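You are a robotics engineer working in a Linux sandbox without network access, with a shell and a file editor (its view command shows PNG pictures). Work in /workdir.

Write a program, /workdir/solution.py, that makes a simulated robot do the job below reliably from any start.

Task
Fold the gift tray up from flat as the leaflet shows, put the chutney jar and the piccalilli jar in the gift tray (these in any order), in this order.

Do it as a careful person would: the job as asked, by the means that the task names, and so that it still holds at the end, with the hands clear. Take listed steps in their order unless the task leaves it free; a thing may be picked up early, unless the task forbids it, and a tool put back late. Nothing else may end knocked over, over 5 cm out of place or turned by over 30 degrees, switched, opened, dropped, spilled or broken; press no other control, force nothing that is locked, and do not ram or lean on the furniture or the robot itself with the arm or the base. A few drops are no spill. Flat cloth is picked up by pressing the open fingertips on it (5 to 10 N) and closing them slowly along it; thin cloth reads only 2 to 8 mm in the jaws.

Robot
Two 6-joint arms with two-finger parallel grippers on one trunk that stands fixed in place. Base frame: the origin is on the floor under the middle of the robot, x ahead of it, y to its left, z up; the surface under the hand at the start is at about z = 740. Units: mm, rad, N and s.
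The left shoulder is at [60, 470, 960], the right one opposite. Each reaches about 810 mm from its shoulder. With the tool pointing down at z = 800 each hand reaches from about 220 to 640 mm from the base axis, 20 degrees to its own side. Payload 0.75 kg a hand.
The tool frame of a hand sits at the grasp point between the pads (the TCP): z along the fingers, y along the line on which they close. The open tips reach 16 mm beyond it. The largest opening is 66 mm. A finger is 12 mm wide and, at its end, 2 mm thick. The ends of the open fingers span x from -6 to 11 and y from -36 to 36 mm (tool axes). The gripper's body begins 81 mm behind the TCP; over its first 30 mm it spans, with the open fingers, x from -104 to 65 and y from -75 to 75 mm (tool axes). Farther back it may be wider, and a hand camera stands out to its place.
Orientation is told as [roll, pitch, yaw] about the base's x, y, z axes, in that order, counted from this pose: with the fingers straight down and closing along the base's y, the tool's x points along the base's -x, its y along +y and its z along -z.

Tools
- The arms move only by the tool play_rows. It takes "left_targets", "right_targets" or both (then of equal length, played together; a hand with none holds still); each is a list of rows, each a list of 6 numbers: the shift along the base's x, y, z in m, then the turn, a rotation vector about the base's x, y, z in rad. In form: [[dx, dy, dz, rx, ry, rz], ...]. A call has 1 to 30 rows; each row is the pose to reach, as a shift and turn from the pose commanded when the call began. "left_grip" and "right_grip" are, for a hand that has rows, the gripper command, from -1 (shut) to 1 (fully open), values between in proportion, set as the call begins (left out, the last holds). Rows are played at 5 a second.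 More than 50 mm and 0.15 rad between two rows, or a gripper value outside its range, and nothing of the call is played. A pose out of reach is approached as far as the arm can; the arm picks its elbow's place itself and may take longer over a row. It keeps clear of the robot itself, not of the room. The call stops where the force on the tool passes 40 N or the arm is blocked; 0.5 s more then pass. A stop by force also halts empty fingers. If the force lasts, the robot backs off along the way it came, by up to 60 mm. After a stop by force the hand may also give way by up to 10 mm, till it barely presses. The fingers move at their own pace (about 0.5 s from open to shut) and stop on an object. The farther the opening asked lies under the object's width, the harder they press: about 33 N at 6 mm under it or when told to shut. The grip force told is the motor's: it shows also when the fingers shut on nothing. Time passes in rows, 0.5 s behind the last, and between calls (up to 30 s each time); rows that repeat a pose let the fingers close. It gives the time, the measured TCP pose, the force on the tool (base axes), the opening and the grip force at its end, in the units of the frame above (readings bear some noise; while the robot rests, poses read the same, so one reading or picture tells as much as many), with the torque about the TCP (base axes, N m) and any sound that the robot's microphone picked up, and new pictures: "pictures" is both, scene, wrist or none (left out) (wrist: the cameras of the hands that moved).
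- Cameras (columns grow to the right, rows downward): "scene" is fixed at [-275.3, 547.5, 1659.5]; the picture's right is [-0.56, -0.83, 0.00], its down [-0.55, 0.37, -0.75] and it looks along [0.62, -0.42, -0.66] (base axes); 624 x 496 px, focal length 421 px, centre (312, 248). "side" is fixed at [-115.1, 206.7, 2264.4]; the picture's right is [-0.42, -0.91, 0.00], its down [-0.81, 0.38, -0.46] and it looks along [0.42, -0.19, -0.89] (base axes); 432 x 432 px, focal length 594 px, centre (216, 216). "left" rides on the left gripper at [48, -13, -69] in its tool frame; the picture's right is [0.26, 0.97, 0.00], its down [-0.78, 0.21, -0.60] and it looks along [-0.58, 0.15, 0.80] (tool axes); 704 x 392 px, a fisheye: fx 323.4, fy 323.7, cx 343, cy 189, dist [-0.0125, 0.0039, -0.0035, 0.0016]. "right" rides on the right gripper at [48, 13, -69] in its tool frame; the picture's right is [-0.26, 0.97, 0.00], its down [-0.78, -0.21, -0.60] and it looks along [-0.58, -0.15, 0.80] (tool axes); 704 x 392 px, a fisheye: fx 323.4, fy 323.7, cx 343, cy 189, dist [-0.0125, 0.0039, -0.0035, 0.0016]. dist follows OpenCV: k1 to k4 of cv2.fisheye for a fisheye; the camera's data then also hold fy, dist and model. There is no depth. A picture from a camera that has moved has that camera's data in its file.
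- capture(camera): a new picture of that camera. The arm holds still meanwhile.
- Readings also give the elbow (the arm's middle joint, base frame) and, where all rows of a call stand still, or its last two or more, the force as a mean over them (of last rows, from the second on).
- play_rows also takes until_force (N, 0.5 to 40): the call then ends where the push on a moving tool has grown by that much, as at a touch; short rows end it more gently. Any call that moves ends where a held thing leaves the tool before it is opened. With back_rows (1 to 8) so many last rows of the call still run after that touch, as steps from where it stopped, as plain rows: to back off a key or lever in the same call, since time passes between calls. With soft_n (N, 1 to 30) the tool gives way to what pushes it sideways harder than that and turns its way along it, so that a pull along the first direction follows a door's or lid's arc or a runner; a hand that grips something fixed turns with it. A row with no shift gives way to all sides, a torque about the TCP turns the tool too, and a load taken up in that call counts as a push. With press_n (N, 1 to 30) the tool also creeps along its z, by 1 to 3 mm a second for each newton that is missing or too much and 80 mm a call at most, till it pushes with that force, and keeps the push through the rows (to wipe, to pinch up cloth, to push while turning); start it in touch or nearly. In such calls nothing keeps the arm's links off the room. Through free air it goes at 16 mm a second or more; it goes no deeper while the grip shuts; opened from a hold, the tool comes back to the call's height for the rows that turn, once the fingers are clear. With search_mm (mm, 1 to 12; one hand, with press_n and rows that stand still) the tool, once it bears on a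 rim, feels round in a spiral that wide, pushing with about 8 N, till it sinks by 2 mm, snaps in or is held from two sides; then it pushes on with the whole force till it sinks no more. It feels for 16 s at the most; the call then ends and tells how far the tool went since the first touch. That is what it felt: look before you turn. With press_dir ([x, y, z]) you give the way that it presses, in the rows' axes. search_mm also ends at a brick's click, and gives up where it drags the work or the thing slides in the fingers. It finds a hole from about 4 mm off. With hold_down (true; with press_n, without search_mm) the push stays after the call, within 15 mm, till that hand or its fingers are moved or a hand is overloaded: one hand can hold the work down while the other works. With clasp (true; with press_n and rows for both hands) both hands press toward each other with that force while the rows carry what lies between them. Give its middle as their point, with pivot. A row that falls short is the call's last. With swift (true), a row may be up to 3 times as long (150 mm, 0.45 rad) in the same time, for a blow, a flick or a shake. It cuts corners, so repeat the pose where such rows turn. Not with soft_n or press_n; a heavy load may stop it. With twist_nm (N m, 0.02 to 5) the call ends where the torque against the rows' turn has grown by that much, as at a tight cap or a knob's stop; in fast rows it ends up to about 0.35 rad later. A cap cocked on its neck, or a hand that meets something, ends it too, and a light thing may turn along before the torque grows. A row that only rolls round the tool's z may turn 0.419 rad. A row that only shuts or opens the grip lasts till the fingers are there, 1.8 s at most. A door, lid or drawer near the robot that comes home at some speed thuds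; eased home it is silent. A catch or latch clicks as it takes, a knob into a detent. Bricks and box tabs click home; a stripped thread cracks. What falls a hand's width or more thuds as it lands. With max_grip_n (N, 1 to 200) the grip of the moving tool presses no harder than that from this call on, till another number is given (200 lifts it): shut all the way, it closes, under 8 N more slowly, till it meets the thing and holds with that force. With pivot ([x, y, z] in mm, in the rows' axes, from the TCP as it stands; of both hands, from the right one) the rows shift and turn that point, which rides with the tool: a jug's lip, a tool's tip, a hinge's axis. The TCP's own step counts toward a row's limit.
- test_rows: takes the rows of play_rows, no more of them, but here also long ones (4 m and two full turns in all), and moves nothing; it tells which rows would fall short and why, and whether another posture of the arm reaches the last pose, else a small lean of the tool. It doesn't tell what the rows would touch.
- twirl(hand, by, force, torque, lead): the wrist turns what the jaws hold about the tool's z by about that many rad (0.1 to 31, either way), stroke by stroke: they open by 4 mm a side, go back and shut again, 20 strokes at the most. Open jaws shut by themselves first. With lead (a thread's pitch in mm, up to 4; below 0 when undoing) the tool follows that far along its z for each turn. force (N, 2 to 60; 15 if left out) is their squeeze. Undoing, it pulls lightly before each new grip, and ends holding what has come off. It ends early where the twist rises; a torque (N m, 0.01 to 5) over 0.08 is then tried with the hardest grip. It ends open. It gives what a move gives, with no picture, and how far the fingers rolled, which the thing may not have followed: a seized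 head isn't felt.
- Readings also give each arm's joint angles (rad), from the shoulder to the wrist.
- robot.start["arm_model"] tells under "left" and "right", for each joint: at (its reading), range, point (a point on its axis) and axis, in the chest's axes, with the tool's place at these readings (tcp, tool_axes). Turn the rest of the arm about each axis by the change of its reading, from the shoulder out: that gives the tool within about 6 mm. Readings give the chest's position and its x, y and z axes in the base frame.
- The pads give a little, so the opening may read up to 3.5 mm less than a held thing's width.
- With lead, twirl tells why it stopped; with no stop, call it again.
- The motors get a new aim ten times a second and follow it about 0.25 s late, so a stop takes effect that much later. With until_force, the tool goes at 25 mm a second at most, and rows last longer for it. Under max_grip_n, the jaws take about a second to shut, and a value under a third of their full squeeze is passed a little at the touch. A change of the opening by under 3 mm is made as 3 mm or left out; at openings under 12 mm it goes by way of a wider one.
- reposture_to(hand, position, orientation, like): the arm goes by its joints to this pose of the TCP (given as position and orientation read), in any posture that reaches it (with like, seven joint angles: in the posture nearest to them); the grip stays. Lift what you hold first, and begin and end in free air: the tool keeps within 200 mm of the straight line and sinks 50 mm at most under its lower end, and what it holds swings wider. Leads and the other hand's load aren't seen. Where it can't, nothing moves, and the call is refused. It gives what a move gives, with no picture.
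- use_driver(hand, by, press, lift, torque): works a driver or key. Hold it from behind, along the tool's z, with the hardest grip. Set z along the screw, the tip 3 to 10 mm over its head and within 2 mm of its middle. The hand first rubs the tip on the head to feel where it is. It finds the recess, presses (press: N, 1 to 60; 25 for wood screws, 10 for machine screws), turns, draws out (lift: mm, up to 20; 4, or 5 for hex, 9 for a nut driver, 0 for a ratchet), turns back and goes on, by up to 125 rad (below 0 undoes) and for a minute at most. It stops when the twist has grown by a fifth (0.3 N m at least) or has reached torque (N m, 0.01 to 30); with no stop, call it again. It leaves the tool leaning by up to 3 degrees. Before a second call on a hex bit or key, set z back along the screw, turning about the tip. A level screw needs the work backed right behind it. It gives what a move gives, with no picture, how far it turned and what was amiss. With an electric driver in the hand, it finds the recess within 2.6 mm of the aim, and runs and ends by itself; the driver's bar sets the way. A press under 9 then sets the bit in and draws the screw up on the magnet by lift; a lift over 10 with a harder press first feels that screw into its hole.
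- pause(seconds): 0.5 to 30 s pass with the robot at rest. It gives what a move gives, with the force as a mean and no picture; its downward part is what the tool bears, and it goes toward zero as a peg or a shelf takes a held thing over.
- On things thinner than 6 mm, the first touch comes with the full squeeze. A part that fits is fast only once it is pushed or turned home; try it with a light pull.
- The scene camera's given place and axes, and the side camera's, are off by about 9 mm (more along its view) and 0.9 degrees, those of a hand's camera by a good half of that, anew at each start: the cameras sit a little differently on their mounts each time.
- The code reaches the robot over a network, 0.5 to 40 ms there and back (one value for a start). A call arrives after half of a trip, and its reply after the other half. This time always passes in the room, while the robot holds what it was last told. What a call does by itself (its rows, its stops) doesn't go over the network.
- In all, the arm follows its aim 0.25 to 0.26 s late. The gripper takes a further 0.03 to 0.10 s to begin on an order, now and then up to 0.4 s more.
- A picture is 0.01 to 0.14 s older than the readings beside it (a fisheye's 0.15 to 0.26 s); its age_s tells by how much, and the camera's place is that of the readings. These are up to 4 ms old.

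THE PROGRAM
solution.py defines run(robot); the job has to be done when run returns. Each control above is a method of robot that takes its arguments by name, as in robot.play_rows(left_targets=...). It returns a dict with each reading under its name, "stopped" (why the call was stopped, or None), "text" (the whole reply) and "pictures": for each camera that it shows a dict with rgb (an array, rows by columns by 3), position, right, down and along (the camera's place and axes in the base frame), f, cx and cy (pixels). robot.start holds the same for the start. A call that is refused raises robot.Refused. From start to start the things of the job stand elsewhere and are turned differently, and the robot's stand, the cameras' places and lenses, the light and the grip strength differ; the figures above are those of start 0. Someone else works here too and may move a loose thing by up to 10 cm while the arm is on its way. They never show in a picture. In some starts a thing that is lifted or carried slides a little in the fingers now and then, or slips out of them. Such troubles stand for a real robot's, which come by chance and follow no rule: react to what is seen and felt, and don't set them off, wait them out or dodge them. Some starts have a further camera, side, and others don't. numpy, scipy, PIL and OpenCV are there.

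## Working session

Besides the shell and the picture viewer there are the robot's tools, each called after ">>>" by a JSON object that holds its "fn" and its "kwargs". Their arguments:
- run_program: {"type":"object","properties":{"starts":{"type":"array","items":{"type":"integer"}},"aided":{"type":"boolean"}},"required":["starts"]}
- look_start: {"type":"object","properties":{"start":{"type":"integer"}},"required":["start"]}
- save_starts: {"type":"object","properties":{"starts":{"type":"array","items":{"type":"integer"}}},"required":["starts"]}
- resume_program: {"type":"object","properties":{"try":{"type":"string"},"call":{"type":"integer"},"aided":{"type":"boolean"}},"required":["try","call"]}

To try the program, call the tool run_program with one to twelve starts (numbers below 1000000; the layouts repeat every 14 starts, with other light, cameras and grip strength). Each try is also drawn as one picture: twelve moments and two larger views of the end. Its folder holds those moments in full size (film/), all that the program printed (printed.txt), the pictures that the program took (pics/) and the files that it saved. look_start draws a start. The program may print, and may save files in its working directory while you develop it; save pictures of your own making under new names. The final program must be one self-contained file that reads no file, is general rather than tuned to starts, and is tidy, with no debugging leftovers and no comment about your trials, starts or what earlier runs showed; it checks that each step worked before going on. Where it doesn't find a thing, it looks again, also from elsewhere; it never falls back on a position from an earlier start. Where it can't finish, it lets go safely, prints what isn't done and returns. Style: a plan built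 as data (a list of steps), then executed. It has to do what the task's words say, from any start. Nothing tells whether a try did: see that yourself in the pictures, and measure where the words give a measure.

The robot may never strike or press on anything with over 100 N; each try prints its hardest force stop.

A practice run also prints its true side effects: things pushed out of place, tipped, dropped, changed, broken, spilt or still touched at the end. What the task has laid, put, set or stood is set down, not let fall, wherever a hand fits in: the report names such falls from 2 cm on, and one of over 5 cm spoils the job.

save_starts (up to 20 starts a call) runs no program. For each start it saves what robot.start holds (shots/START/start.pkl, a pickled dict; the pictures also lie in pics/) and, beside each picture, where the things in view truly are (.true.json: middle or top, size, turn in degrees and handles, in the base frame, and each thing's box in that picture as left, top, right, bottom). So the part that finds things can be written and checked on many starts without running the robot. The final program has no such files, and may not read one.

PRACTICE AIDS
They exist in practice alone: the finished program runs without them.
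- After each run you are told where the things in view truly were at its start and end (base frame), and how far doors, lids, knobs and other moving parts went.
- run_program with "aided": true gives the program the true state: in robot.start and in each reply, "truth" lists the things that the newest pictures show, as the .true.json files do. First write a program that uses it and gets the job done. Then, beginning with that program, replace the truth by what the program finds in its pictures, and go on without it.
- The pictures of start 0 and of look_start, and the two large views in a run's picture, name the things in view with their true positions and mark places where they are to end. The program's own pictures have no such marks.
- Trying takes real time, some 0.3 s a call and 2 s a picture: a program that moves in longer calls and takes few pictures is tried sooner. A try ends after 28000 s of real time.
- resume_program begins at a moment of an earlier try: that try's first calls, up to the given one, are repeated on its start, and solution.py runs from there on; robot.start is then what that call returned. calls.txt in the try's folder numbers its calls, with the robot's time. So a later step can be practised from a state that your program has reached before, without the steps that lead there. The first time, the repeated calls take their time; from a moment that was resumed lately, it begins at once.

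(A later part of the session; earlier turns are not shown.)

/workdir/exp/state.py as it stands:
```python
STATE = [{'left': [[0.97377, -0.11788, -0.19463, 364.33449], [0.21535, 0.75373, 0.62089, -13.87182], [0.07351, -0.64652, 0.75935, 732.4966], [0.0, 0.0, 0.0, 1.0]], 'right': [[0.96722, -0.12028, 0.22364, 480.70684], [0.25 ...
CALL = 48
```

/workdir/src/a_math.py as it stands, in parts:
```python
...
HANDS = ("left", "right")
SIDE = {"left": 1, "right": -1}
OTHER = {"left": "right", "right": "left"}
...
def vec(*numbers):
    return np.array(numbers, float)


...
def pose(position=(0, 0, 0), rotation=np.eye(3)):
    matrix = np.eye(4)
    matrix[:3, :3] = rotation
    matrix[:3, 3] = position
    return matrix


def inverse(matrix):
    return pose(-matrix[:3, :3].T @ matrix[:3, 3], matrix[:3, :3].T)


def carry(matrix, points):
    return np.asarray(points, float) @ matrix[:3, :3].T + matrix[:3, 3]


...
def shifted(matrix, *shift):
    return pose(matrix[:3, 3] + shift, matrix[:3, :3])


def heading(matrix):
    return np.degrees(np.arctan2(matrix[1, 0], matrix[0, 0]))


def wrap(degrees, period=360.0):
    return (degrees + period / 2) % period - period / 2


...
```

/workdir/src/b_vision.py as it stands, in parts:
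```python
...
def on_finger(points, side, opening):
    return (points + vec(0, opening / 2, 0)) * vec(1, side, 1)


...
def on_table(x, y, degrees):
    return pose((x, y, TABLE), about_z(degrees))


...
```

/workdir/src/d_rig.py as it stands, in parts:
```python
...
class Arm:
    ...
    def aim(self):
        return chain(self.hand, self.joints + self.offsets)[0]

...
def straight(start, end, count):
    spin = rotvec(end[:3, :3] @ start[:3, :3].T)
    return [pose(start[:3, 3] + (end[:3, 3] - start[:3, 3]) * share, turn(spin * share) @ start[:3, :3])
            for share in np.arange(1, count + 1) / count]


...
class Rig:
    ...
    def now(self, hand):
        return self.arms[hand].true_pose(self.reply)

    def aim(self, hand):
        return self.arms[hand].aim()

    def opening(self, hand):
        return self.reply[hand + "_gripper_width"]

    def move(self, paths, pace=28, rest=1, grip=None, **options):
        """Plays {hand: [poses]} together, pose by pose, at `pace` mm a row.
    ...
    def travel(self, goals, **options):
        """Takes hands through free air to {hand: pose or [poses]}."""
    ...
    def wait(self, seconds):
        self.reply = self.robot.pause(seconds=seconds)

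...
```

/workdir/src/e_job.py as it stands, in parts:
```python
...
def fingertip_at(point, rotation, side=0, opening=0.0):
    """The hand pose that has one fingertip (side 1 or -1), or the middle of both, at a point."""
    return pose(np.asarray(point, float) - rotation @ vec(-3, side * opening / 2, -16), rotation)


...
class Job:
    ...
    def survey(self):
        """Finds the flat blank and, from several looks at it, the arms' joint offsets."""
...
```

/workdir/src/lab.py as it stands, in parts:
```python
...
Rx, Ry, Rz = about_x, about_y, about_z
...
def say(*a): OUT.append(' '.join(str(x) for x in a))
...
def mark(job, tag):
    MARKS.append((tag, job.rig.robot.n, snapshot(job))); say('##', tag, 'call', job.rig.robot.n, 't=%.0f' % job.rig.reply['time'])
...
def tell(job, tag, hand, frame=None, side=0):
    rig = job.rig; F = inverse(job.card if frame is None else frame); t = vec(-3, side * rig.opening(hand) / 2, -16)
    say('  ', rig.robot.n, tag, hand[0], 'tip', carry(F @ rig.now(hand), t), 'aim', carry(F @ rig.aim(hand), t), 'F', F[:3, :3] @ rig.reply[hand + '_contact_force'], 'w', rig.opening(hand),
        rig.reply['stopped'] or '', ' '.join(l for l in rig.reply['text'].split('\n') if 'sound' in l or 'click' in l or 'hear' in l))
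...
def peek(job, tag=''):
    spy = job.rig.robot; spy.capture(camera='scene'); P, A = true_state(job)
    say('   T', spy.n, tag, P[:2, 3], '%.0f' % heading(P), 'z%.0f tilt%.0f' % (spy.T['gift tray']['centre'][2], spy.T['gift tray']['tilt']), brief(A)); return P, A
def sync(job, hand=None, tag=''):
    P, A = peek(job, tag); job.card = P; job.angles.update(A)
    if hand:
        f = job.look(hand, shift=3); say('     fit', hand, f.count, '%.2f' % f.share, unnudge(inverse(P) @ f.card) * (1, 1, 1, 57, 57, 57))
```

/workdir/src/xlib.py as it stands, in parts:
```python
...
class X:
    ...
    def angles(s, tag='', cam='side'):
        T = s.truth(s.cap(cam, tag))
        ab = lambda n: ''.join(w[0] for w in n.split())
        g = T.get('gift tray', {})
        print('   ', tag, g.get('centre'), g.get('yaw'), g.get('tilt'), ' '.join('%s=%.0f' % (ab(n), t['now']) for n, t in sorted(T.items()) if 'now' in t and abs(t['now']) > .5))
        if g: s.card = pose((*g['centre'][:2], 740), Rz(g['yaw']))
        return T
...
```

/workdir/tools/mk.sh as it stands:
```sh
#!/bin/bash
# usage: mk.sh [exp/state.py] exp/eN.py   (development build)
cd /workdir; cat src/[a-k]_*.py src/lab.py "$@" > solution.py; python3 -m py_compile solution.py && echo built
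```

View /workdir/runs/016_start11/film.png

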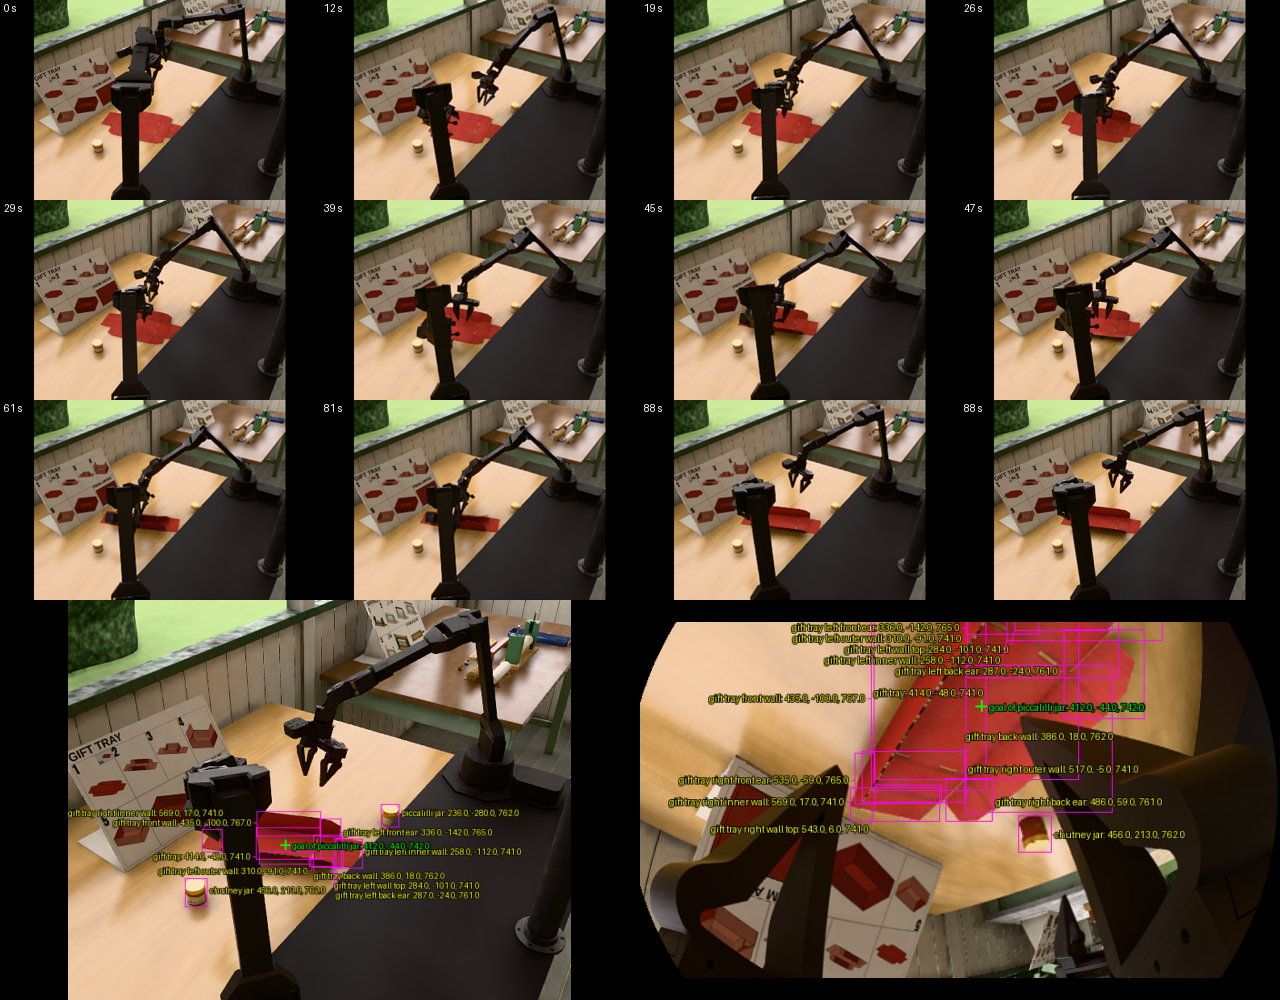

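```bash
cd /workdir
cat >> src/c_kin.py <<'EOF'


# The gripper as boxes in the hand frame: rail, motor, camera bracket, hand camera.
BODY_BOXES = np.array([((-22, -76, 75), (22, 76, 100)), ((-36, -36, 100), (36, 36, 230)),
                       ((30, -23, 88), (106, 23, 135)), ((-66, -23, 60), (-22, 23, 92))], float)
BODY_POINTS = np.concatenate([
    np.stack(np.meshgrid(*[np.linspace(a, b, int((b - a) / 22) + 2) for a, b in zip(*box)]), -1).reshape(-1, 3)
    for box in BODY_BOXES])
FINGER_POINTS = np.array([(x, y, z) for z, xs, ys in ((-16, (-8, 2), (0, 2)), (0, (-11, 8), (2, 9)),
                                                      (16, (-15, 13), (3, 16)), (32, (-19, 19), (5, 23)),
                                                      (50, (-31, 0, 27), (5, 28)), (70, (-22, 0, 22), (5, 28)))
                          for x in xs for y in ys], float)


def gripper_points(where, opening):
    return carry(where, np.concatenate([BODY_POINTS] + [on_finger(FINGER_POINTS, side, opening) for side in (1, -1)]))
EOF
cat >> src/lab.py <<'EOF'
def hand_gap(A, wa, B, wb):
    best = 1e9
    for (P, w, Q, v) in ((A, wa, B, wb), (B, wb, A, wa)):
        p = carry(inverse(Q), gripper_points(P, w))[:, None]
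        best = min(best, np.linalg.norm(np.maximum(np.maximum(BODY_BOXES[:, 0] - p, p - BODY_BOXES[:, 1]), 0), axis=-1).min())
    return min(best, np.linalg.norm(gripper_points(A, wa)[-56:, None] - gripper_points(B, wb)[None, -56:], axis=-1).min())
_move = Rig.move
def _checked(self, paths, *a, **kw):
    n = max(map(len, paths.values())); w = {h: (kw.get('grip') or {}).get(h, self.opening(h)) for h in HANDS}
    at = lambda h, i: paths[h][min(i, len(paths[h]) - 1)] if h in paths else self.aim(h)
    g = min(hand_gap(at('left', i), w['left'], at('right', i), w['right']) for i in range(n))
    if g < 12: say('  !! hands %.0f mm apart in call' % g, self.robot.n + 1)
    stop = _move(self, paths, *a, **kw)
    if stop: say('  !! stop', self.robot.n, stop)
    return stop
Rig.move = _checked
EOF
cat > exp/d2.py <<'EOF'
def station(job, hand, axis):
    k = min((axis, axis + 180), key=lambda k: abs(wrap(heading(job.card) + k - 90 * SIDE[hand])))
    return job.card @ pose((0, 0, 0), Rz(k)), (1 if k < 180 else -1)
def worker(F, hand, x, z, tilt, y=0, opening=66):
    s = SIDE[hand]
    return F @ fingertip_at((x, -s * y, z), Ry(tilt) @ Rz(-90 * s), s, opening)
def holder(F, hand, x, y, z, lean):
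    return worker(F, hand, x + min(z - 4, 0) * 0.4, z, -lean, y, 0)
def polar(c, r, a): return c + r * np.cos(np.radians(a)), 1 + r * np.sin(np.radians(a))
def park(job, **kw):
    job.rig.travel({h: pose((390, 150 * s, 900), Rz(-70 * s) @ Ry(-20)) for h, s in SIDE.items()}, grip=dict.fromkeys(HANDS, 66), pictures='wrist')
def tip(job, F, h, sd=0): return carry(inverse(F) @ job.rig.now(h), vec(-3, sd * job.rig.opening(h) / 2, -16))
def catch(job, hand, kind):
    rig, other, s = job.rig, OTHER[hand], SIDE[hand]
    axis, hinge, edge, tilt, hx = (90, 56, 108, 58, -10) if kind == 'wall' else (0, 85.7, 193, 52, 10)
    lean = 25 if kind == 'wall' else 18
    F, sign = station(job, hand, axis)
    hold = lambda z, dx=0: holder(F, hand, hx + dx, 0, z, lean)
    T = lambda x, z: worker(F, hand, x, z, tilt)
    rig.travel({hand: T(edge + 10, 75), other: hold(75)}, grip={other: 0, hand: 66})
    for attempt in range(3):
        rig.travel({hand: [T(edge + 6, 30), T(edge + 6, 10)], other: [hold(30), hold(14)]}, pictures='wrist')
        sync(job, hand); F, sign = station(job, hand, axis)
        rig.move({other: [hold(4), hold(-8)], hand: [T(edge + 6, 4), T(edge + 6, -0.5)]}, pace=4, rest=0); line = 'down %s %s' % (tip(job, F, hand, s), tip(job, F, other))
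        rig.move({other: [hold(-8, 28)]}, pace=7, rest=0); line += ' drag %s %s' % (tip(job, F, hand, s), tip(job, F, other))
        x0 = tip(job, F, hand, s)[0]
        arc = [(-22, 0), (-28, 18), (-36, 36), (-46, 48)] if kind == 'wall' else [(-15, 0), (-18, 18), (-24, 38), (-34, 58), (-50, 72)]
        stop = rig.move({hand: [T(x0 + dx, z) for dx, z in arc]}, pace=25, rest=1, pictures='wrist'); line += ' lift %s %s' % (tip(job, F, hand, s), tip(job, F, other))
        say(line); peek(job, 'lifted'); z = arc[-1][1]
        rig.move({hand: [T(x0 - 20, z - 10), T(x0 + 15, z - 10), T(x0 + 15, z + 10)], other: [hold(-8, 20), hold(-2, 12), hold(40, 10)]}, pace=15, pictures='wrist')
        sync(job, hand, 'released'); F, sign = station(job, hand, axis)
        if job.angles[kind, sign] > 10: break
    rig.move({other: [hold(80)], hand: [T(edge + 17, 80)]})
def hold_and_look(job, hand, axis, hx, hy, lean, spot):
    rig, other = job.rig, OTHER[hand]; F, sign = station(job, hand, axis)
    rig.travel({other: holder(F, hand, hx, hy, 75, lean), hand: worker(F, hand, *spot)}, grip={other: 0, hand: 66})
    rig.move({other: [holder(F, hand, hx, hy, 14, lean)]}, rest=0)
    rig.move({other: [holder(F, hand, hx, hy, z, lean) for z in (4, -8)]}, pace=5, pictures='wrist')
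    sync(job, hand, 'held'); say('   holder', tip(job, F, other))
    return station(job, hand, axis)
def release(job, hand):
    rig = job.rig; rig.move({hand: [shifted(rig.now(hand), 0, 0, z) for z in (0, 15, 75)]}, pace=20)
def overbend(job, hand, dwell):
    rig = job.rig
    F, sign = hold_and_look(job, hand, 90, 3, -32, 15, (135, 70, 32, 32))
    path = lambda points: [worker(F, hand, *polar(56, r, a), t, 32, 0) for r, a, t in points]
    rig.move({hand: path([(78, 14, 32)])}, grip={hand: 0})
    rig.move({hand: path([(55, 14, 32), (47, 30, 34), (44, 50, 38), (42, 70, 42), (42, 90, 45), (42, 110, 45), (42, 130, 45), (42, 142, 45)])}, pace=10, rest=2)
    tell(job, 'over', hand, F); peek(job, 'overbent'); rig.wait(dwell); peek(job, 'dwelt'); say('   holder', tip(job, F, OTHER[hand]))
    rig.move({hand: path([(44, 110, 45), (50, 85, 40), (65, 65, 35), (110, 60, 30)])}, pace=15); release(job, OTHER[hand]); peek(job, 'free')
def carry_tray(job, goal):
    rig = job.rig; hand = 'left' if job.card[1, 3] > -20 else 'right'; s = SIDE[hand]
    F, side = station(job, hand, 90)
    G = lambda z: worker(F, hand, 56, z, 0, opening=0)
    rig.travel({hand: G(85)}, grip={hand: 40}, pictures='wrist'); sync(job, hand); F, side = station(job, hand, 90)
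    rig.move({hand: [G(65), G(25)]}, pace=15); say('grip', rig.grip(hand, 0, rest=3)); peek(job, 'gripped')
    grip = inverse(F) @ rig.aim(hand); end = on_table(*goal, 180)
    rig.move({hand: [shifted(p @ grip, 0, 0, 3) for p in straight(F, end, 8)] + [end @ grip]}, pace=15, rest=2); peek(job, 'carried')
    rig.grip(hand, 30, rest=1); rig.move({hand: [shifted(rig.aim(hand), 0, 0, 60)]}); park(job); sync(job, hand, 'set down')
def ears(job, hand):
    rig = job.rig
    F, e = hold_and_look(job, hand, 0, -25, 0, 18, (150, 75, 35))
    for sy in (1, -1):
        W = lambda x, y, z: worker(F, hand, x, z, 35, y=sy * y, opening=0)
        arc = lambda a, r=42: W(83.4 + r * np.cos(np.radians(a)), 56 - r * np.sin(np.radians(a)), 25)
        rig.travel({hand: [W(118, 86, 70), W(118, 86, 25)]}, grip={hand: 0})
        stop = rig.move({hand: [arc(a) for a in (-20, 0, 20, 40, 60, 80, 100, 120, 135, 152)]}, pace=15, rest=2); tell(job, 'ear', hand, F); peek(job, 'swept')
        rig.move({hand: [arc(a) for a in (120, 90, 60)] + [W(115, 20, 70)]}, pace=20); peek(job, 'ear free')
    release(job, OTHER[hand])
def raise_end(job, hand):
    rig = job.rig
    F, e = hold_and_look(job, hand, 0, -5, 0, 18, (215, 60, 42))
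    T = lambda x, z: worker(F, hand, x, z, 42)
    rig.move({hand: [T(215, 10), T(180, 10)]}, pace=15, rest=0)
    rig.move({hand: [T(*polar(85.7, r, a)) for r, a in ((85, 15), (75, 30), (62, 45), (52, 60), (44, 75), (42, 88))]}, pace=10, rest=3, pictures='wrist'); tell(job, 'end up', hand, F, SIDE[hand]); peek(job, 'end up')
    rig.move({hand: [T(125, 35), T(175, 35), T(225, 40)]}, pace=20, pictures='wrist'); sync(job, hand, 'end free')
def roll_end(job, hand):
    rig, other = job.rig, OTHER[hand]; F, e = station(job, hand, 0)
    T = lambda x, z, t, w=44: worker(F, hand, x, z, t, opening=w)
    rig.travel({hand: T(215, 25, 48)}, grip={hand: 44})
    rig.move({hand: [T(150, 27, 50), T(110, 36, 52)]}, pace=12, rest=0); peek(job, 'roll 1')
    rig.move({hand: [T(88, 36, 52), T(86, 36, 35)]}, pace=6, rest=1, pictures='wrist'); tell(job, 'roll', hand, F, SIDE[hand]); peek(job, 'roll 2')
    release(job, other); rig.travel({other: pose((390, 150 * SIDE[other], 860), Rz(-85 * SIDE[other]) @ Ry(-30))}, grip={other: 66}, pictures='wrist'); peek(job, 'holder off')
    rig.move({hand: [T(88, 36, 18), T(89, 34, 0)]}, pace=6, rest=1); peek(job, 'roll 3')
    for w, z in ((34, 25), (22, 16), (10, 14)):
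        rig.move({hand: [T(89, z, 0, w)]}, grip={hand: w}, pace=6, rest=1); tell(job, 'close', hand, F, SIDE[hand]); peek(job, 'w %d' % w)
    rig.grip(hand, 0, rest=4); tell(job, 'pinch', hand, F, SIDE[hand]); say(rig.reply['text'][:300]); peek(job, 'pinched')
    rig.grip(hand, 30, rest=2); rig.move({hand: [shifted(rig.aim(hand), 0, 0, 70)]}); park(job); sync(job, hand, 'rolled')
EOF
cat > exp/e12.py <<'EOF'
def experiment(job):
    rig = job.rig
    job.survey(); peek(job); mark(job, 'survey'); park(job)
    for hand in ('right', 'left'):
        catch(job, hand, 'wall'); mark(job, 'catch ' + hand)
    if min(job.angles['wall', 1], job.angles['wall', -1]) < 10: return
    for hand in ('right', 'left'):
        overbend(job, hand, 20); mark(job, 'over ' + hand)
    park(job); sync(job, 'left'); carry_tray(job, (360, -20)); mark(job, 'carried')
    for hand in ('right', 'left'):
        ears(job, hand); mark(job, 'ears ' + hand)
    park(job); sync(job, 'left'); mark(job, 'ears')
EOF
tools/mk.sh exp/d2.py exp/e12.py
```

```text
built
```

>>> {"fn": "run_program", "kwargs": {"starts": [11,6,20,25], "aided": true}}

```text
start 11: the program ran to its end; ended at 189 s after 99 calls; force stops 0; side effects: none; picture: runs/017_start11/film.png
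truly, at the start (base frame, mm): gift tray middle [401.0, -32.0, 741.0], turned 16.0 degrees; chutney jar middle [456.0, 213.0, 762.0], turned 161.0 degrees; gift tray inside top [400.0, -28.0, 742.0], turned 16.0 degrees; piccalilli jar middle [236.0, -280.0, 762.0], turned -87.0 degrees; gift tray front wall middle [424.0, -111.0, 741.0], turned to -0.0 degrees (shut 90.0, open 0.0); gift tray left front ear middle [320.0, -139.0, 741.0], turned to -0.0 degrees (shut 90.0, open 0.0); gift tray right front ear middle [527.0, -79.0, 741.0], turned to -0.0 degrees (shut 90.0, open 0.0); gift tray left outer wall middle [294.0, -63.0, 741.0], turned to 0.0 degrees (shut 90.0, open 0.0); gift tray left back ear middle [276.0, 16.0, 741.0], turned to 0.0 degrees (shut 90.0, open 0.0); gift tray left wall top middle [267.0, -71.0, 741.0], turned to -0.0 degrees (shut 90.0, open 0.0); gift tray back wall middle [379.0, 47.0, 741.0], turned to -0.0 degrees (shut 90.0, open 0.0); gift tray left inner wall middle [240.0, -78.0, 741.0], turned to -0.0 degrees (shut 90.0, open 0.0); gift tray right outer wall middle [509.0, -1.0, 741.0], turned to 0.0 degrees (shut 90.0, open 0.0); gift tray right wall top middle [536.0, 7.0, 741.0], turned to -0.0 degrees (shut 90.0, open 0.0); gift tray right inner wall middle [563.0, 15.0, 741.0], turned to -0.0 degrees (shut 90.0, open 0.0); gift tray right back ear middle [483.0, 76.0, 741.0], turned to -0.0 degrees (shut 90.0, open 0.0)
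truly, at the end (base frame, mm): gift tray middle [367.0, -21.0, 741.0], turned -88.0 degrees; chutney jar middle [456.0, 213.0, 762.0], turned 161.0 degrees; gift tray inside top [371.0, -20.0, 742.0], turned -88.0 degrees; piccalilli jar middle [236.0, -280.0, 762.0], turned -87.0 degrees; gift tray right front ear middle [331.0, -108.0, 771.0], turned to 83.9 degrees (shut 90.0, open 0.0); gift tray right wall top middle [372.0, -161.0, 741.0], turned to 0.9 degrees (shut 90.0, open 0.0); gift tray right outer wall middle [371.0, -133.0, 741.0], turned to 0.1 degrees (shut 90.0, open 0.0); gift tray left inner wall middle [361.0, 147.0, 741.0], turned to -0.0 degrees (shut 90.0, open 0.0); gift tray right back ear middle [449.0, -126.0, 750.0], turned to 0.6 degrees (shut 90.0, open 0.0); gift tray right inner wall middle [373.0, -189.0, 742.0], turned to -0.0 degrees (shut 90.0, open 0.0); gift tray left wall top middle [362.0, 120.0, 741.0], turned to 0.0 degrees (shut 90.0, open 0.0); gift tray left front ear middle [325.0, 66.0, 771.0], turned to 80.0 degrees (shut 90.0, open 0.0); gift tray left back ear middle [441.0, 90.0, 750.0], turned to 0.7 degrees (shut 90.0, open 0.0); gift tray left outer wall middle [363.0, 91.0, 741.0], turned to 0.1 degrees (shut 90.0, open 0.0); gift tray front wall middle [304.0, -23.0, 766.0], turned to 75.3 degrees (shut 90.0, open 0.0); gift tray back wall middle [447.0, -18.0, 751.0], turned to 21.4 degrees (shut 90.0, open 0.0)
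truly, parts that move: gift tray front wall turns from 90 (shut) to 0 (open) degrees: -0 at the start, -0 to 137.8 on the way, 75.3 at the end; gift tray left front ear turns from 90 (shut) to 0 (open) degrees: -0 at the start, -1.3 to 154.8 on the way, 80 at the end; gift tray right front ear turns from 90 (shut) to 0 (open) degrees: -0 at the start, -1.3 to 162.2 on the way, 83.9 at the end; gift tray left outer wall turns from 90 (shut) to 0 (open) degrees: 0 at the start, 0 to 1.9 on the way, 0.1 at the end; gift tray left back ear turns from 90 (shut) to 0 (open) degrees: 0 at the start, 0 to 0.7 on the way, 0.7 at the end; gift tray left wall top turns from 90 (shut) to 0 (open) degrees: -0 at the start, -0 to -0 on the way, 0 at the end; gift tray back wall turns from 90 (shut) to 0 (open) degrees: -0 at the start, -0 to 21.5 on the way, 21.4 at the end; gift tray left inner wall turns from 90 (shut) to 0 (open) degrees: -0 at the start, -0 to -0 on the way, -0 at the end

start 6: the program ran to its end; ended at 79 s after 58 calls; force stops 3, the hardest at 40 N; side effects: none; picture: runs/017_start6/film.png
truly, at the start (base frame, mm): gift tray middle [372.0, -61.0, 741.0], turned -24.0 degrees; chutney jar middle [451.0, 257.0, 762.0], turned -40.0 degrees; gift tray inside top [374.0, -58.0, 742.0], turned -24.0 degrees; piccalilli jar middle [547.0, -341.0, 762.0], turned 119.0 degrees; gift tray left back ear middle [306.0, 56.0, 741.0], turned to 0.0 degrees (shut 90.0, open 0.0); gift tray back wall middle [405.0, 14.0, 741.0], turned to -0.0 degrees (shut 90.0, open 0.0); gift tray left outer wall middle [270.0, -16.0, 741.0], turned to 0.0 degrees (shut 90.0, open 0.0); gift tray left wall top middle [244.0, -5.0, 741.0], turned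 to -0.0 degrees (shut 90.0, open 0.0); gift tray left inner wall middle [218.0, 6.0, 741.0], turned to -0.0 degrees (shut 90.0, open 0.0); gift tray right back ear middle [503.0, -31.0, 741.0], turned to -0.0 degrees (shut 90.0, open 0.0); gift tray left front ear middle [241.0, -92.0, 741.0], turned to -0.0 degrees (shut 90.0, open 0.0); gift tray front wall middle [339.0, -137.0, 741.0], turned to -0.0 degrees (shut 90.0, open 0.0); gift tray right outer wall middle [475.0, -106.0, 741.0], turned to 0.0 degrees (shut 90.0, open 0.0); gift tray right wall top middle [501.0, -118.0, 741.0], turned to -0.0 degrees (shut 90.0, open 0.0); gift tray right front ear middle [439.0, -178.0, 741.0], turned to -0.0 degrees (shut 90.0, open 0.0); gift tray right inner wall middle [526.0, -129.0, 741.0], turned to -0.0 degrees (shut 90.0, open 0.0)
truly, at the end (base frame, mm): gift tray middle [401.0, -34.0, 741.0], turned -25.0 degrees; chutney jar middle [451.0, 257.0, 762.0], turned -40.0 degrees; gift tray inside top [403.0, -31.0, 742.0], turned -25.0 degrees; piccalilli jar middle [547.0, -341.0, 762.0], turned 119.0 degrees; gift tray front wall middle [366.0, -109.0, 741.0], turned to 0.3 degrees (shut 90.0, open 0.0); gift tray back wall middle [436.0, 40.0, 741.0], turned to 0.8 degrees (shut 90.0, open 0.0); gift tray right outer wall middle [502.0, -82.0, 741.0], turned to 0.0 degrees (shut 90.0, open 0.0); gift tray left outer wall middle [300.0, 14.0, 741.0], turned to 0.0 degrees (shut 90.0, open 0.0); gift tray right front ear middle [464.0, -153.0, 741.0], turned to 0.3 degrees (shut 90.0, open 0.0); gift tray left front ear middle [269.0, -61.0, 741.0], turned to 0.2 degrees (shut 90.0, open 0.0); gift tray right back ear middle [533.0, -8.0, 741.0], turned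 to 0.3 degrees (shut 90.0, open 0.0); gift tray left back ear middle [338.0, 85.0, 741.0], turned to 0.2 degrees (shut 90.0, open 0.0); gift tray right wall top middle [528.0, -95.0, 741.0], turned to 0.0 degrees (shut 90.0, open 0.0); gift tray left wall top middle [274.0, 26.0, 741.0], turned to -0.0 degrees (shut 90.0, open 0.0); gift tray right inner wall middle [553.0, -107.0, 741.0], turned to 0.0 degrees (shut 90.0, open 0.0); gift tray left inner wall middle [249.0, 38.0, 741.0], turned to -0.0 degrees (shut 90.0, open 0.0)
truly, parts that move: gift tray left back ear turns from 90 (shut) to 0 (open) degrees: 0 at the start, 0 to 0.2 on the way, 0.2 at the end; gift tray back wall turns from 90 (shut) to 0 (open) degrees: -0 at the start, -0 to 0.8 on the way, 0.8 at the end; gift tray left outer wall turns from 90 (shut) to 0 (open) degrees: 0 at the start, 0 to 0.2 on the way, 0 at the end; gift tray left wall top turns from 90 (shut) to 0 (open) degrees: -0 at the start, -0 to -0 on the way, -0 at the end; gift tray left inner wall turns from 90 (shut) to 0 (open) degrees: -0 at the start, -0 to -0 on the way, -0 at the end; gift tray right back ear turns from 90 (shut) to 0 (open) degrees: -0 at the start, -0 to 0.3 on the way, 0.3 at the end; gift tray left front ear turns from 90 (shut) to 0 (open) degrees: -0 at the start, -0 to 0.2 on the way, 0.2 at the end; gift tray front wall turns from 90 (shut) to 0 (open) degrees: -0 at the start, -0 to 0.3 on the way, 0.3 at the end

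start 20: the program ran to its end; ended at 78 s after 58 calls; force stops 4, the hardest at 41 N; side effects: none; picture: runs/017_start20/film.png
truly, at the start (base frame, mm): gift tray middle [372.0, -61.0, 741.0], turned -24.0 degrees; chutney jar middle [451.0, 257.0, 762.0], turned -40.0 degrees; gift tray inside top [374.0, -58.0, 742.0], turned -24.0 degrees; piccalilli jar middle [547.0, -341.0, 762.0], turned 119.0 degrees; gift tray left back ear middle [306.0, 56.0, 741.0], turned to 0.0 degrees (shut 90.0, open 0.0); gift tray back wall middle [405.0, 14.0, 741.0], turned to -0.0 degrees (shut 90.0, open 0.0); gift tray left outer wall middle [270.0, -16.0, 741.0], turned to 0.0 degrees (shut 90.0, open 0.0); gift tray front wall middle [339.0, -137.0, 741.0], turned to -0.0 degrees (shut 90.0, open 0.0); gift tray right front ear middle [439.0, -178.0, 741.0], turned to -0.0 degrees (shut 90.0, open 0.0); gift tray left wall top middle [244.0, -5.0, 741.0], turned to -0.0 degrees (shut 90.0, open 0.0); gift tray left inner wall middle [218.0, 6.0, 741.0], turned to -0.0 degrees (shut 90.0, open 0.0); gift tray right outer wall middle [475.0, -106.0, 741.0], turned to 0.0 degrees (shut 90.0, open 0.0); gift tray right wall top middle [501.0, -118.0, 741.0], turned to -0.0 degrees (shut 90.0, open 0.0); gift tray right back ear middle [503.0, -31.0, 741.0], turned to -0.0 degrees (shut 90.0, open 0.0); gift tray left front ear middle [241.0, -92.0, 741.0], turned to -0.0 degrees (shut 90.0, open 0.0); gift tray right inner wall middle [526.0, -129.0, 741.0], turned to -0.0 degrees (shut 90.0, open 0.0)
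truly, at the end (base frame, mm): gift tray middle [404.0, -31.0, 741.0], turned -26.0 degrees; chutney jar middle [451.0, 257.0, 762.0], turned -40.0 degrees; gift tray inside top [406.0, -27.0, 742.0], turned -26.0 degrees; piccalilli jar middle [547.0, -341.0, 762.0], turned 119.0 degrees; gift tray back wall middle [439.0, 43.0, 747.0], turned to 12.4 degrees (shut 90.0, open 0.0); gift tray front wall middle [369.0, -105.0, 741.0], turned to 0.4 degrees (shut 90.0, open 0.0); gift tray left back ear middle [341.0, 88.0, 746.0], turned to 0.3 degrees (shut 90.0, open 0.0); gift tray right outer wall middle [505.0, -79.0, 741.0], turned to 0.2 degrees (shut 90.0, open 0.0); gift tray right back ear middle [536.0, -5.0, 746.0], turned to 0.1 degrees (shut 90.0, open 0.0); gift tray right front ear middle [466.0, -150.0, 741.0], turned to 0.3 degrees (shut 90.0, open 0.0); gift tray left outer wall middle [303.0, 18.0, 741.0], turned to 0.1 degrees (shut 90.0, open 0.0); gift tray right wall top middle [531.0, -91.0, 741.0], turned to 0.0 degrees (shut 90.0, open 0.0); gift tray left front ear middle [272.0, -57.0, 741.0], turned to 0.2 degrees (shut 90.0, open 0.0); gift tray left wall top middle [278.0, 30.0, 741.0], turned to -0.0 degrees (shut 90.0, open 0.0); gift tray right inner wall middle [556.0, -103.0, 741.0], turned to 0.0 degrees (shut 90.0, open 0.0); gift tray left inner wall middle [252.0, 42.0, 741.0], turned to -0.0 degrees (shut 90.0, open 0.0)
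truly, parts that move: gift tray left back ear turns from 90 (shut) to 0 (open) degrees: 0 at the start, 0 to 0.3 on the way, 0.3 at the end; gift tray back wall turns from 90 (shut) to 0 (open) degrees: -0 at the start, -0 to 12.4 on the way, 12.4 at the end; gift tray left outer wall turns from 90 (shut) to 0 (open) degrees: 0 at the start, 0 to 0.1 on the way, 0.1 at the end; gift tray front wall turns from 90 (shut) to 0 (open) degrees: -0 at the start, -0 to 0.4 on the way, 0.4 at the end; gift tray right front ear turns from 90 (shut) to 0 (open) degrees: -0 at the start, -0 to 0.3 on the way, 0.3 at the end; gift tray left wall top turns from 90 (shut) to 0 (open) degrees: -0 at the start, -0 to -0 on the way, -0 at the end; gift tray left inner wall turns from 90 (shut) to 0 (open) degrees: -0 at the start, -0 to -0 on the way, -0 at the end; gift tray right outer wall turns from 90 (shut) to 0 (open) degrees: 0 at the start, 0 to 0.2 on the way, 0.2 at the end

start 25: the program ran to its end; ended at 200 s after 107 calls; force stops 0; side effects: none; picture: runs/017_start25/film.png
truly, at the start (base frame, mm): gift tray middle [401.0, -32.0, 741.0], turned 16.0 degrees; chutney jar middle [456.0, 213.0, 762.0], turned 161.0 degrees; gift tray inside top [400.0, -28.0, 742.0], turned 16.0 degrees; piccalilli jar middle [236.0, -280.0, 762.0], turned -87.0 degrees; gift tray left front ear middle [320.0, -139.0, 741.0], turned to -0.0 degrees (shut 90.0, open 0.0); gift tray back wall middle [379.0, 47.0, 741.0], turned to -0.0 degrees (shut 90.0, open 0.0); gift tray left outer wall middle [294.0, -63.0, 741.0], turned to 0.0 degrees (shut 90.0, open 0.0); gift tray left wall top middle [267.0, -71.0, 741.0], turned to -0.0 degrees (shut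 90.0, open 0.0); gift tray left inner wall middle [240.0, -78.0, 741.0], turned to -0.0 degrees (shut 90.0, open 0.0); gift tray left back ear middle [276.0, 16.0, 741.0], turned to 0.0 degrees (shut 90.0, open 0.0); gift tray front wall middle [424.0, -111.0, 741.0], turned to -0.0 degrees (shut 90.0, open 0.0); gift tray right back ear middle [483.0, 76.0, 741.0], turned to -0.0 degrees (shut 90.0, open 0.0); gift tray right outer wall middle [509.0, -1.0, 741.0], turned to 0.0 degrees (shut 90.0, open 0.0); gift tray right front ear middle [527.0, -79.0, 741.0], turned to -0.0 degrees (shut 90.0, open 0.0); gift tray right wall top middle [536.0, 7.0, 741.0], turned to -0.0 degrees (shut 90.0, open 0.0); gift tray right inner wall middle [563.0, 15.0, 741.0], turned to -0.0 degrees (shut 90.0, open 0.0)
truly, at the end (base frame, mm): gift tray middle [371.0, -17.0, 741.0], turned -85.0 degrees; chutney jar middle [456.0, 213.0, 762.0], turned 161.0 degrees; gift tray inside top [375.0, -16.0, 742.0], turned -85.0 degrees; piccalilli jar middle [236.0, -280.0, 762.0], turned -87.0 degrees; gift tray right front ear middle [341.0, -104.0, 771.0], turned to 88.7 degrees (shut 90.0, open 0.0); gift tray right wall top middle [384.0, -156.0, 741.0], turned to 1.2 degrees (shut 90.0, open 0.0); gift tray right outer wall middle [382.0, -128.0, 741.0], turned to 0.0 degrees (shut 90.0, open 0.0); gift tray right inner wall middle [387.0, -184.0, 742.0], turned to 0.0 degrees (shut 90.0, open 0.0); gift tray left inner wall middle [355.0, 151.0, 741.0], turned to -0.0 degrees (shut 90.0, open 0.0); gift tray left wall top middle [358.0, 123.0, 741.0], turned to 0.0 degrees (shut 90.0, open 0.0); gift tray left back ear middle [440.0, 98.0, 749.0], turned to 0.4 degrees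 (shut 90.0, open 0.0); gift tray left front ear middle [324.0, 67.0, 771.0], turned to 79.7 degrees (shut 90.0, open 0.0); gift tray right back ear middle [460.0, -116.0, 749.0], turned to 0.3 degrees (shut 90.0, open 0.0); gift tray left outer wall middle [360.0, 95.0, 741.0], turned to 0.3 degrees (shut 90.0, open 0.0); gift tray front wall middle [309.0, -23.0, 766.0], turned to 76.1 degrees (shut 90.0, open 0.0); gift tray back wall middle [451.0, -9.0, 749.0], turned to 17.9 degrees (shut 90.0, open 0.0)
truly, parts that move: gift tray left front ear turns from 90 (shut) to 0 (open) degrees: -0 at the start, -2.4 to 153.8 on the way, 79.7 at the end; gift tray back wall turns from 90 (shut) to 0 (open) degrees: -0 at the start, -0 to 17.9 on the way, 17.9 at the end; gift tray left outer wall turns from 90 (shut) to 0 (open) degrees: 0 at the start, 0 to 1.5 on the way, 0.3 at the end; gift tray left wall top turns from 90 (shut) to 0 (open) degrees: -0 at the start, -0.1 to -0 on the way, 0 at the end; gift tray left inner wall turns from 90 (shut) to 0 (open) degrees: -0 at the start, -0.1 to -0 on the way, -0 at the end; gift tray left back ear turns from 90 (shut) to 0 (open) degrees: 0 at the start, 0 to 0.4 on the way, 0.4 at the end; gift tray front wall turns from 90 (shut) to 0 (open) degrees: -0 at the start, -0 to 138.5 on the way, 76.1 at the end; gift tray right back ear turns from 90 (shut) to 0 (open) degrees: -0 at the start, -0 to 0.3 on the way, 0.3 at the end
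```

```bash
cd /workdir; grep -v '^  File\|^    [~^a-z]\|^Trace' runs/017_start11/out.txt | cut -c1-150; for s in 6 20 25; do echo == $s; grep '^down\|lifted\|!!' runs/017_start$s/out.txt | cut -c1-150 | head -22; done
```

```text
   T 5  [401.4 -30.2] 17 z741 tilt0 
## survey call 5 t=12
   T 9  [401.4 -30.2] 17 z741 tilt0 
     fit right 84 0.99 [-0.7 -0.2  0.3  0.  -0.1  0.3]
  !! hands 0 mm apart in call 12
down [113.1  -0.2   3.2] [-10.   -0.5   2.2] drag [114.9   1.7   2.9] [12.7  7.9  2.8] lift [81.4  7.6 50.5] [12.8 10.9  2.7]
   T 13 lifted [410.4 -32.1] 20 z741 tilt0 W-=65
   T 15 released [401.3 -22.2] 20 z741 tilt0 W-=30
     fit right 90 0.90 [-1.1  0.5  0.5 -0.  -0.1 -0.5]
## catch right call 16 t=30
   T 19  [401.3 -22.2] 20 z741 tilt0 W-=30
     fit left 83 1.00 [-1.2  0.1  0.3 -0.3 -0.1 -0.5]
  !! hands 0 mm apart in call 22
down [114.3  -0.4   1.9] [-9.5 -1.6  2.9] drag [114.5  -2.9   2. ] [ -2.5 -13.1   2.7] lift [69.5 -0.5 46.9] [ -2.4 -16.4   3. ]
   T 23 lifted [417.3 -17. ] 20 z741 tilt0 W-=28 W+=22
   T 25 released [406.3 -22.1] 21 z741 tilt0 W-=28 W+=22
     fit left 79 0.90 [-1.  -0.1  0.9 -0.1 -0.1 -0.1]
## catch left call 26 t=42
   T 30 held [406.3 -23.1] 21 z741 tilt0 W-=28 W+=22
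     fit right 79 0.98 [-0.8 -0.7  0.1  0.3 -0.1  0.2]
   holder [  3.3 -33.4   2.6]
   33 over r tip [30.3 35.4 29.3] aim [22.9 32.  26.9] F [ 3.6 -4.4  3.4] w 0.0  
   T 34 overbent [406.3 -23.1] 21 z741 tilt0 W-=135 W+=22
   T 36 dwelt [407.3 -23.1] 21 z741 tilt0 W-=138 W+=22
   holder [  1.8 -33.    2.7]
   T 39 free [406.3 -21.1] 21 z741 tilt0 W-=82 W+=22
## over right call 39 t=79
   T 43 held [406.3 -21.1] 21 z741 tilt0 W-=82 W+=22
     fit left 70 1.00 [-0.5  0.5  0.7 -0.3 -0.  -0.4]
   holder [ 1.  31.2  2.4]
   46 over l tip [ 24.  -31.7  26.9] aim [ 22.9 -32.   26.9] F [4.1 0.7 3.5] w 0.0  
   T 47 overbent [406.3 -21.1] 21 z741 tilt0 W-=82 W+=22
   T 49 dwelt [406.3 -21.1] 21 z741 tilt0 W-=82 W+=22
   holder [-2.4 32.   2.4]
   T 52 free [405.3 -23.1] 21 z741 tilt0 W-=82 W+=22
## over left call 52 t=115
   T 54  [405.3 -23.1] 21 z741 tilt0 W-=82 W+=22
     fit left 105 0.77 [-0.   1.5 -0.2  0.1  0.1 -0.5]
   T 56  [405.3 -23.1] 21 z741 tilt0 W-=82 W+=22
     fit right 51 0.81 [-0.9 -0.4  0.1  0.2 -0.  -0.2]
grip 0.8
   T 59 gripped [405.3 -23.1] 21 z741 tilt0 W-=89 W+=21
   T 61 carried [360.3 -22.6] -89 z744 tilt2 E-=2 W-=90 W+=21
   T 65 set down [360.3 -22.6] -89 z741 tilt0 W-=82 W+=21
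     fit right 79 0.90 [ 0.7 -1.6  0.7  0.1 -0.4 -0.3]
## carried call 65 t=138
   T 69 held [361.3 -24.5] -89 z741 tilt0 W-=82 W+=21
     fit right 79 0.84 [-0.1 -0.2  0.2  0.1  0.  -0.1]
   holder [-24.1  -1.8   2.5]
   72 ear r tip [46.2 37.1 23.9] aim [46.3 36.3 25. ] F [ 3.  -5.2  1.5] w 0.0  
   T 73 swept [361.3 -24.5] -89 z741 tilt0 W-=82 W+=21
   T 75 ear free [361.3 -24.5] -89 z741 tilt0 W-=82 W+=21
   77 ear r tip [ 47.4 -36.5  22.7] aim [ 46.3 -36.3  25. ] F [-2.1  4.3 -3.4] w 0.0  
   T 78 swept [365.3 -22.5] -87 z741 tilt0 e+-=162 W-=74 W+=21
   T 80 ear free [365.3 -22.5] -87 z741 tilt0 e+-=84 W-=74 W+=21
## ears right call 81 t=163
   T 85 held [367.3 -18.5] -87 z741 tilt0 e+-=84 W-=74 W+=21
     fit left 72 0.83 [ 0.7 -0.8 -0.1 -0.1 -0.2 -0.1]
   holder [-25.2  -0.2   2.5]
   88 ear l tip [ 44.8 -35.8  25.1] aim [ 46.3 -36.3  25. ] F [4.4 4.6 1.9] w 0.0  
   T 89 swept [367.3 -18.5] -87 z741 tilt0 e+-=84 W-=74 W+=21
   T 91 ear free [367.3 -18.5] -87 z741 tilt0 e+-=84 W-=74 W+=21
   93 ear l tip [45.3 35.5 24.6] aim [46.3 36.3 25. ] F [-0.6 -1.4  0.5] w 0.0  
   T 94 swept [367.3 -18.5] -87 z741 tilt0 e--=155 e+-=84 W-=75 W+=21
   T 96 ear free [367.3 -18.5] -87 z741 tilt0 e--=80 e+-=84 W-=75 W+=21
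## ears left call 97 t=186
   T 99  [367.3 -19.5] -87 z741 tilt0 e--=80 e+-=84 W-=75 W+=21
     fit left 101 0.90 [-1.7 -1.  -0.  -0.   0.2 -0. ]
## ears call 99 t=189
== 6
  !! hands 0 mm apart in call 12
  !! stop 12 stopped in row 3 (right hand): the force on the tool passed its limit at 40 N (the readings are from after the stop); the commanded pose 
down [114.7  -1.1   1.4] [-10.1   0.3   1.3] drag [114.4  -1.    1.4] [ 2.8 11.9  1.3] lift [105.9   0.7   2.4] [ 0.3 14.6  1.8]
   T 13 lifted [390.6 -61.6] 158 z741 tilt0 
  !! hands 0 mm apart in call 20
  !! stop 20 stopped in row 3 (right hand): the force on the tool passed its limit at 40 N (the readings are from after the stop); the commanded pose 
down [113.8   0.1   1.1] [-23.    7.9   1.6] drag [113.5   0.4   1.1] [3.6 7.2 1.9] lift [107.3   2.9   1.3] [3.6 7.3 1.8]
   T 21 lifted [390.5 -59.6] 157 z741 tilt0 
  !! hands 0 mm apart in call 28
  !! stop 28 stopped in row 3 (right hand): the force on the tool passed its limit at 40 N (the readings are from after the stop); the commanded pose 
down [113.1  -1.    1.2] [-21.    5.1   4. ] drag [112.9  -0.9   1.3] [5.7 4.5 2.5] lift [105.8   1.8   1.1] [5.6 4.8 2.4]
   T 29 lifted [391.5 -56.6] 157 z741 tilt0 
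  !! hands 0 mm apart in call 38
down [112.7  -1.    8.7] [-9.8 -0.2  1.8] drag [113.1  -1.3   8.8] [17.  -6.4  1.9] lift [73.3  0.2 48.9] [17.6 -6.6  2. ]
   T 39 lifted [409.2 -33.4] 157 z741 tilt0 
  !! hands 0 mm apart in call 46
down [112.1  -1.    7. ] [-9.4  0.1  1.9] drag [112.3  -1.2   6.8] [16.9 -5.3  2.2] lift [70.2  2.3 45. ] [17.4 -5.4  2.3]
   T 47 lifted [417.1 -19.3] 156 z741 tilt0 
  !! hands 0 mm apart in call 54
down [111.7   0.8   2.9] [-9.8 -0.4  1.6] drag [115.5  -1.3   3. ] [16.5 -5.3  2.2] lift [67.9  4.  42. ] [17.2 -5.4  2.2]
   T 55 lifted [414.1 -23.4] 155 z741 tilt0 
== 20
  !! hands 0 mm apart in call 12
  !! stop 12 stopped in row 2 (right hand): the force on the tool passed its limit at 40 N (the readings are from after the stop); the commanded pose 
down [113.9  -0.3   1.2] [-9.9 -0.1  0.7] drag [113.6  -0.1   1.2] [ 1.9 10.6  0.9] lift [111.3   0.8   1.6] [ 2.  11.   1.1]
   T 13 lifted [383.4 -67.1] 157 z741 tilt0 
  !! hands 0 mm apart in call 20
  !! stop 20 stopped in row 2 (right hand): the force on the tool passed its limit at 40 N (the readings are from after the stop); the commanded pose 
down [113.4   0.2   1.6] [-24.3   7.    1.4] drag [112.9   0.3   1.5] [2.6 7.3 0.9] lift [109.8   1.8   1.5] [3.1 6.9 0.8]
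   T 21 lifted [384.4 -65.1] 157 z741 tilt0 
  !! hands 0 mm apart in call 28
  !! stop 28 stopped in row 3 (right hand): the force on the tool passed its limit at 41 N (the readings are from after the stop); the commanded pose 
down [113.4   0.    1.3] [-22.5   5.5   2. ] drag [113.2   0.2   1.3] [4.2 4.9 1.2] lift [108.    2.4   1.9] [4.2 5.3 1.5]
   T 29 lifted [383.3 -64.1] 157 z741 tilt0 
  !! hands 0 mm apart in call 38
down [114.5  -1.2   7.6] [-9.4 -0.5  1.8] drag [114.4  -1.6   7.6] [17.3 -5.9  1.9] lift [73.4  1.  47.4] [17.6 -6.   1.9]
   T 39 lifted [400.1 -38.9] 156 z741 tilt0 
  !! hands 0 mm apart in call 46
down [112.6  -0.3   4.9] [-9.  -0.5  1.6] drag [112.7  -0.6   4.9] [17.5 -5.6  1.8] lift [70.5  1.7 42.1] [17.9 -5.7  1.9]
   T 47 lifted [409.  -24.9] 155 z741 tilt0 
  !! hands 0 mm apart in call 54
  !! stop 54 stopped in row 5 (right hand): the force on the tool passed its limit at 40 N (the readings are from after the stop); the commanded pose 
down [110.4   0.3   2.2] [-9.3  0.2  1.5] drag [119.5  -4.4   2. ] [15.7 -5.8  2.2] lift [114.   -6.4  22.3] [18.4 -6.4  4.1]
   T 55 lifted [409.1 -26.9] 154 z741 tilt0 W-=12
== 25
  !! hands 0 mm apart in call 12
down [113.2   0.2   3.1] [-8.8 -0.1  2.5] drag [113.1   0.7   3.2] [15.   6.3  3.1] lift [66.3 -3.  42.4] [15.   8.6  2.9]
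   T 13 lifted [407.3 -31.2] 20 z741 tilt0 W-=6
  !! hands 0 mm apart in call 20
down [112.2   0.3   3. ] [-9.6 -0.2  2.5] drag [112.2   0.5   3.1] [16.3  6.3  3. ] lift [74.9  3.1 43.4] [17.6  5.8  2.9]
   T 21 lifted [412.4 -43.2] 19 z741 tilt0 W-=96
  !! hands 0 mm apart in call 30
down [114.2   0.2   2.2] [-10.7  -0.9   2.8] drag [113.9   0.1   2.2] [  1.3 -11.2   2.7] lift [68.6  3.5 45.6] [ -0.7 -14.4   2.8]
   T 31 lifted [417.3 -39.1] 20 z741 tilt0 W-=45 W+=18
```

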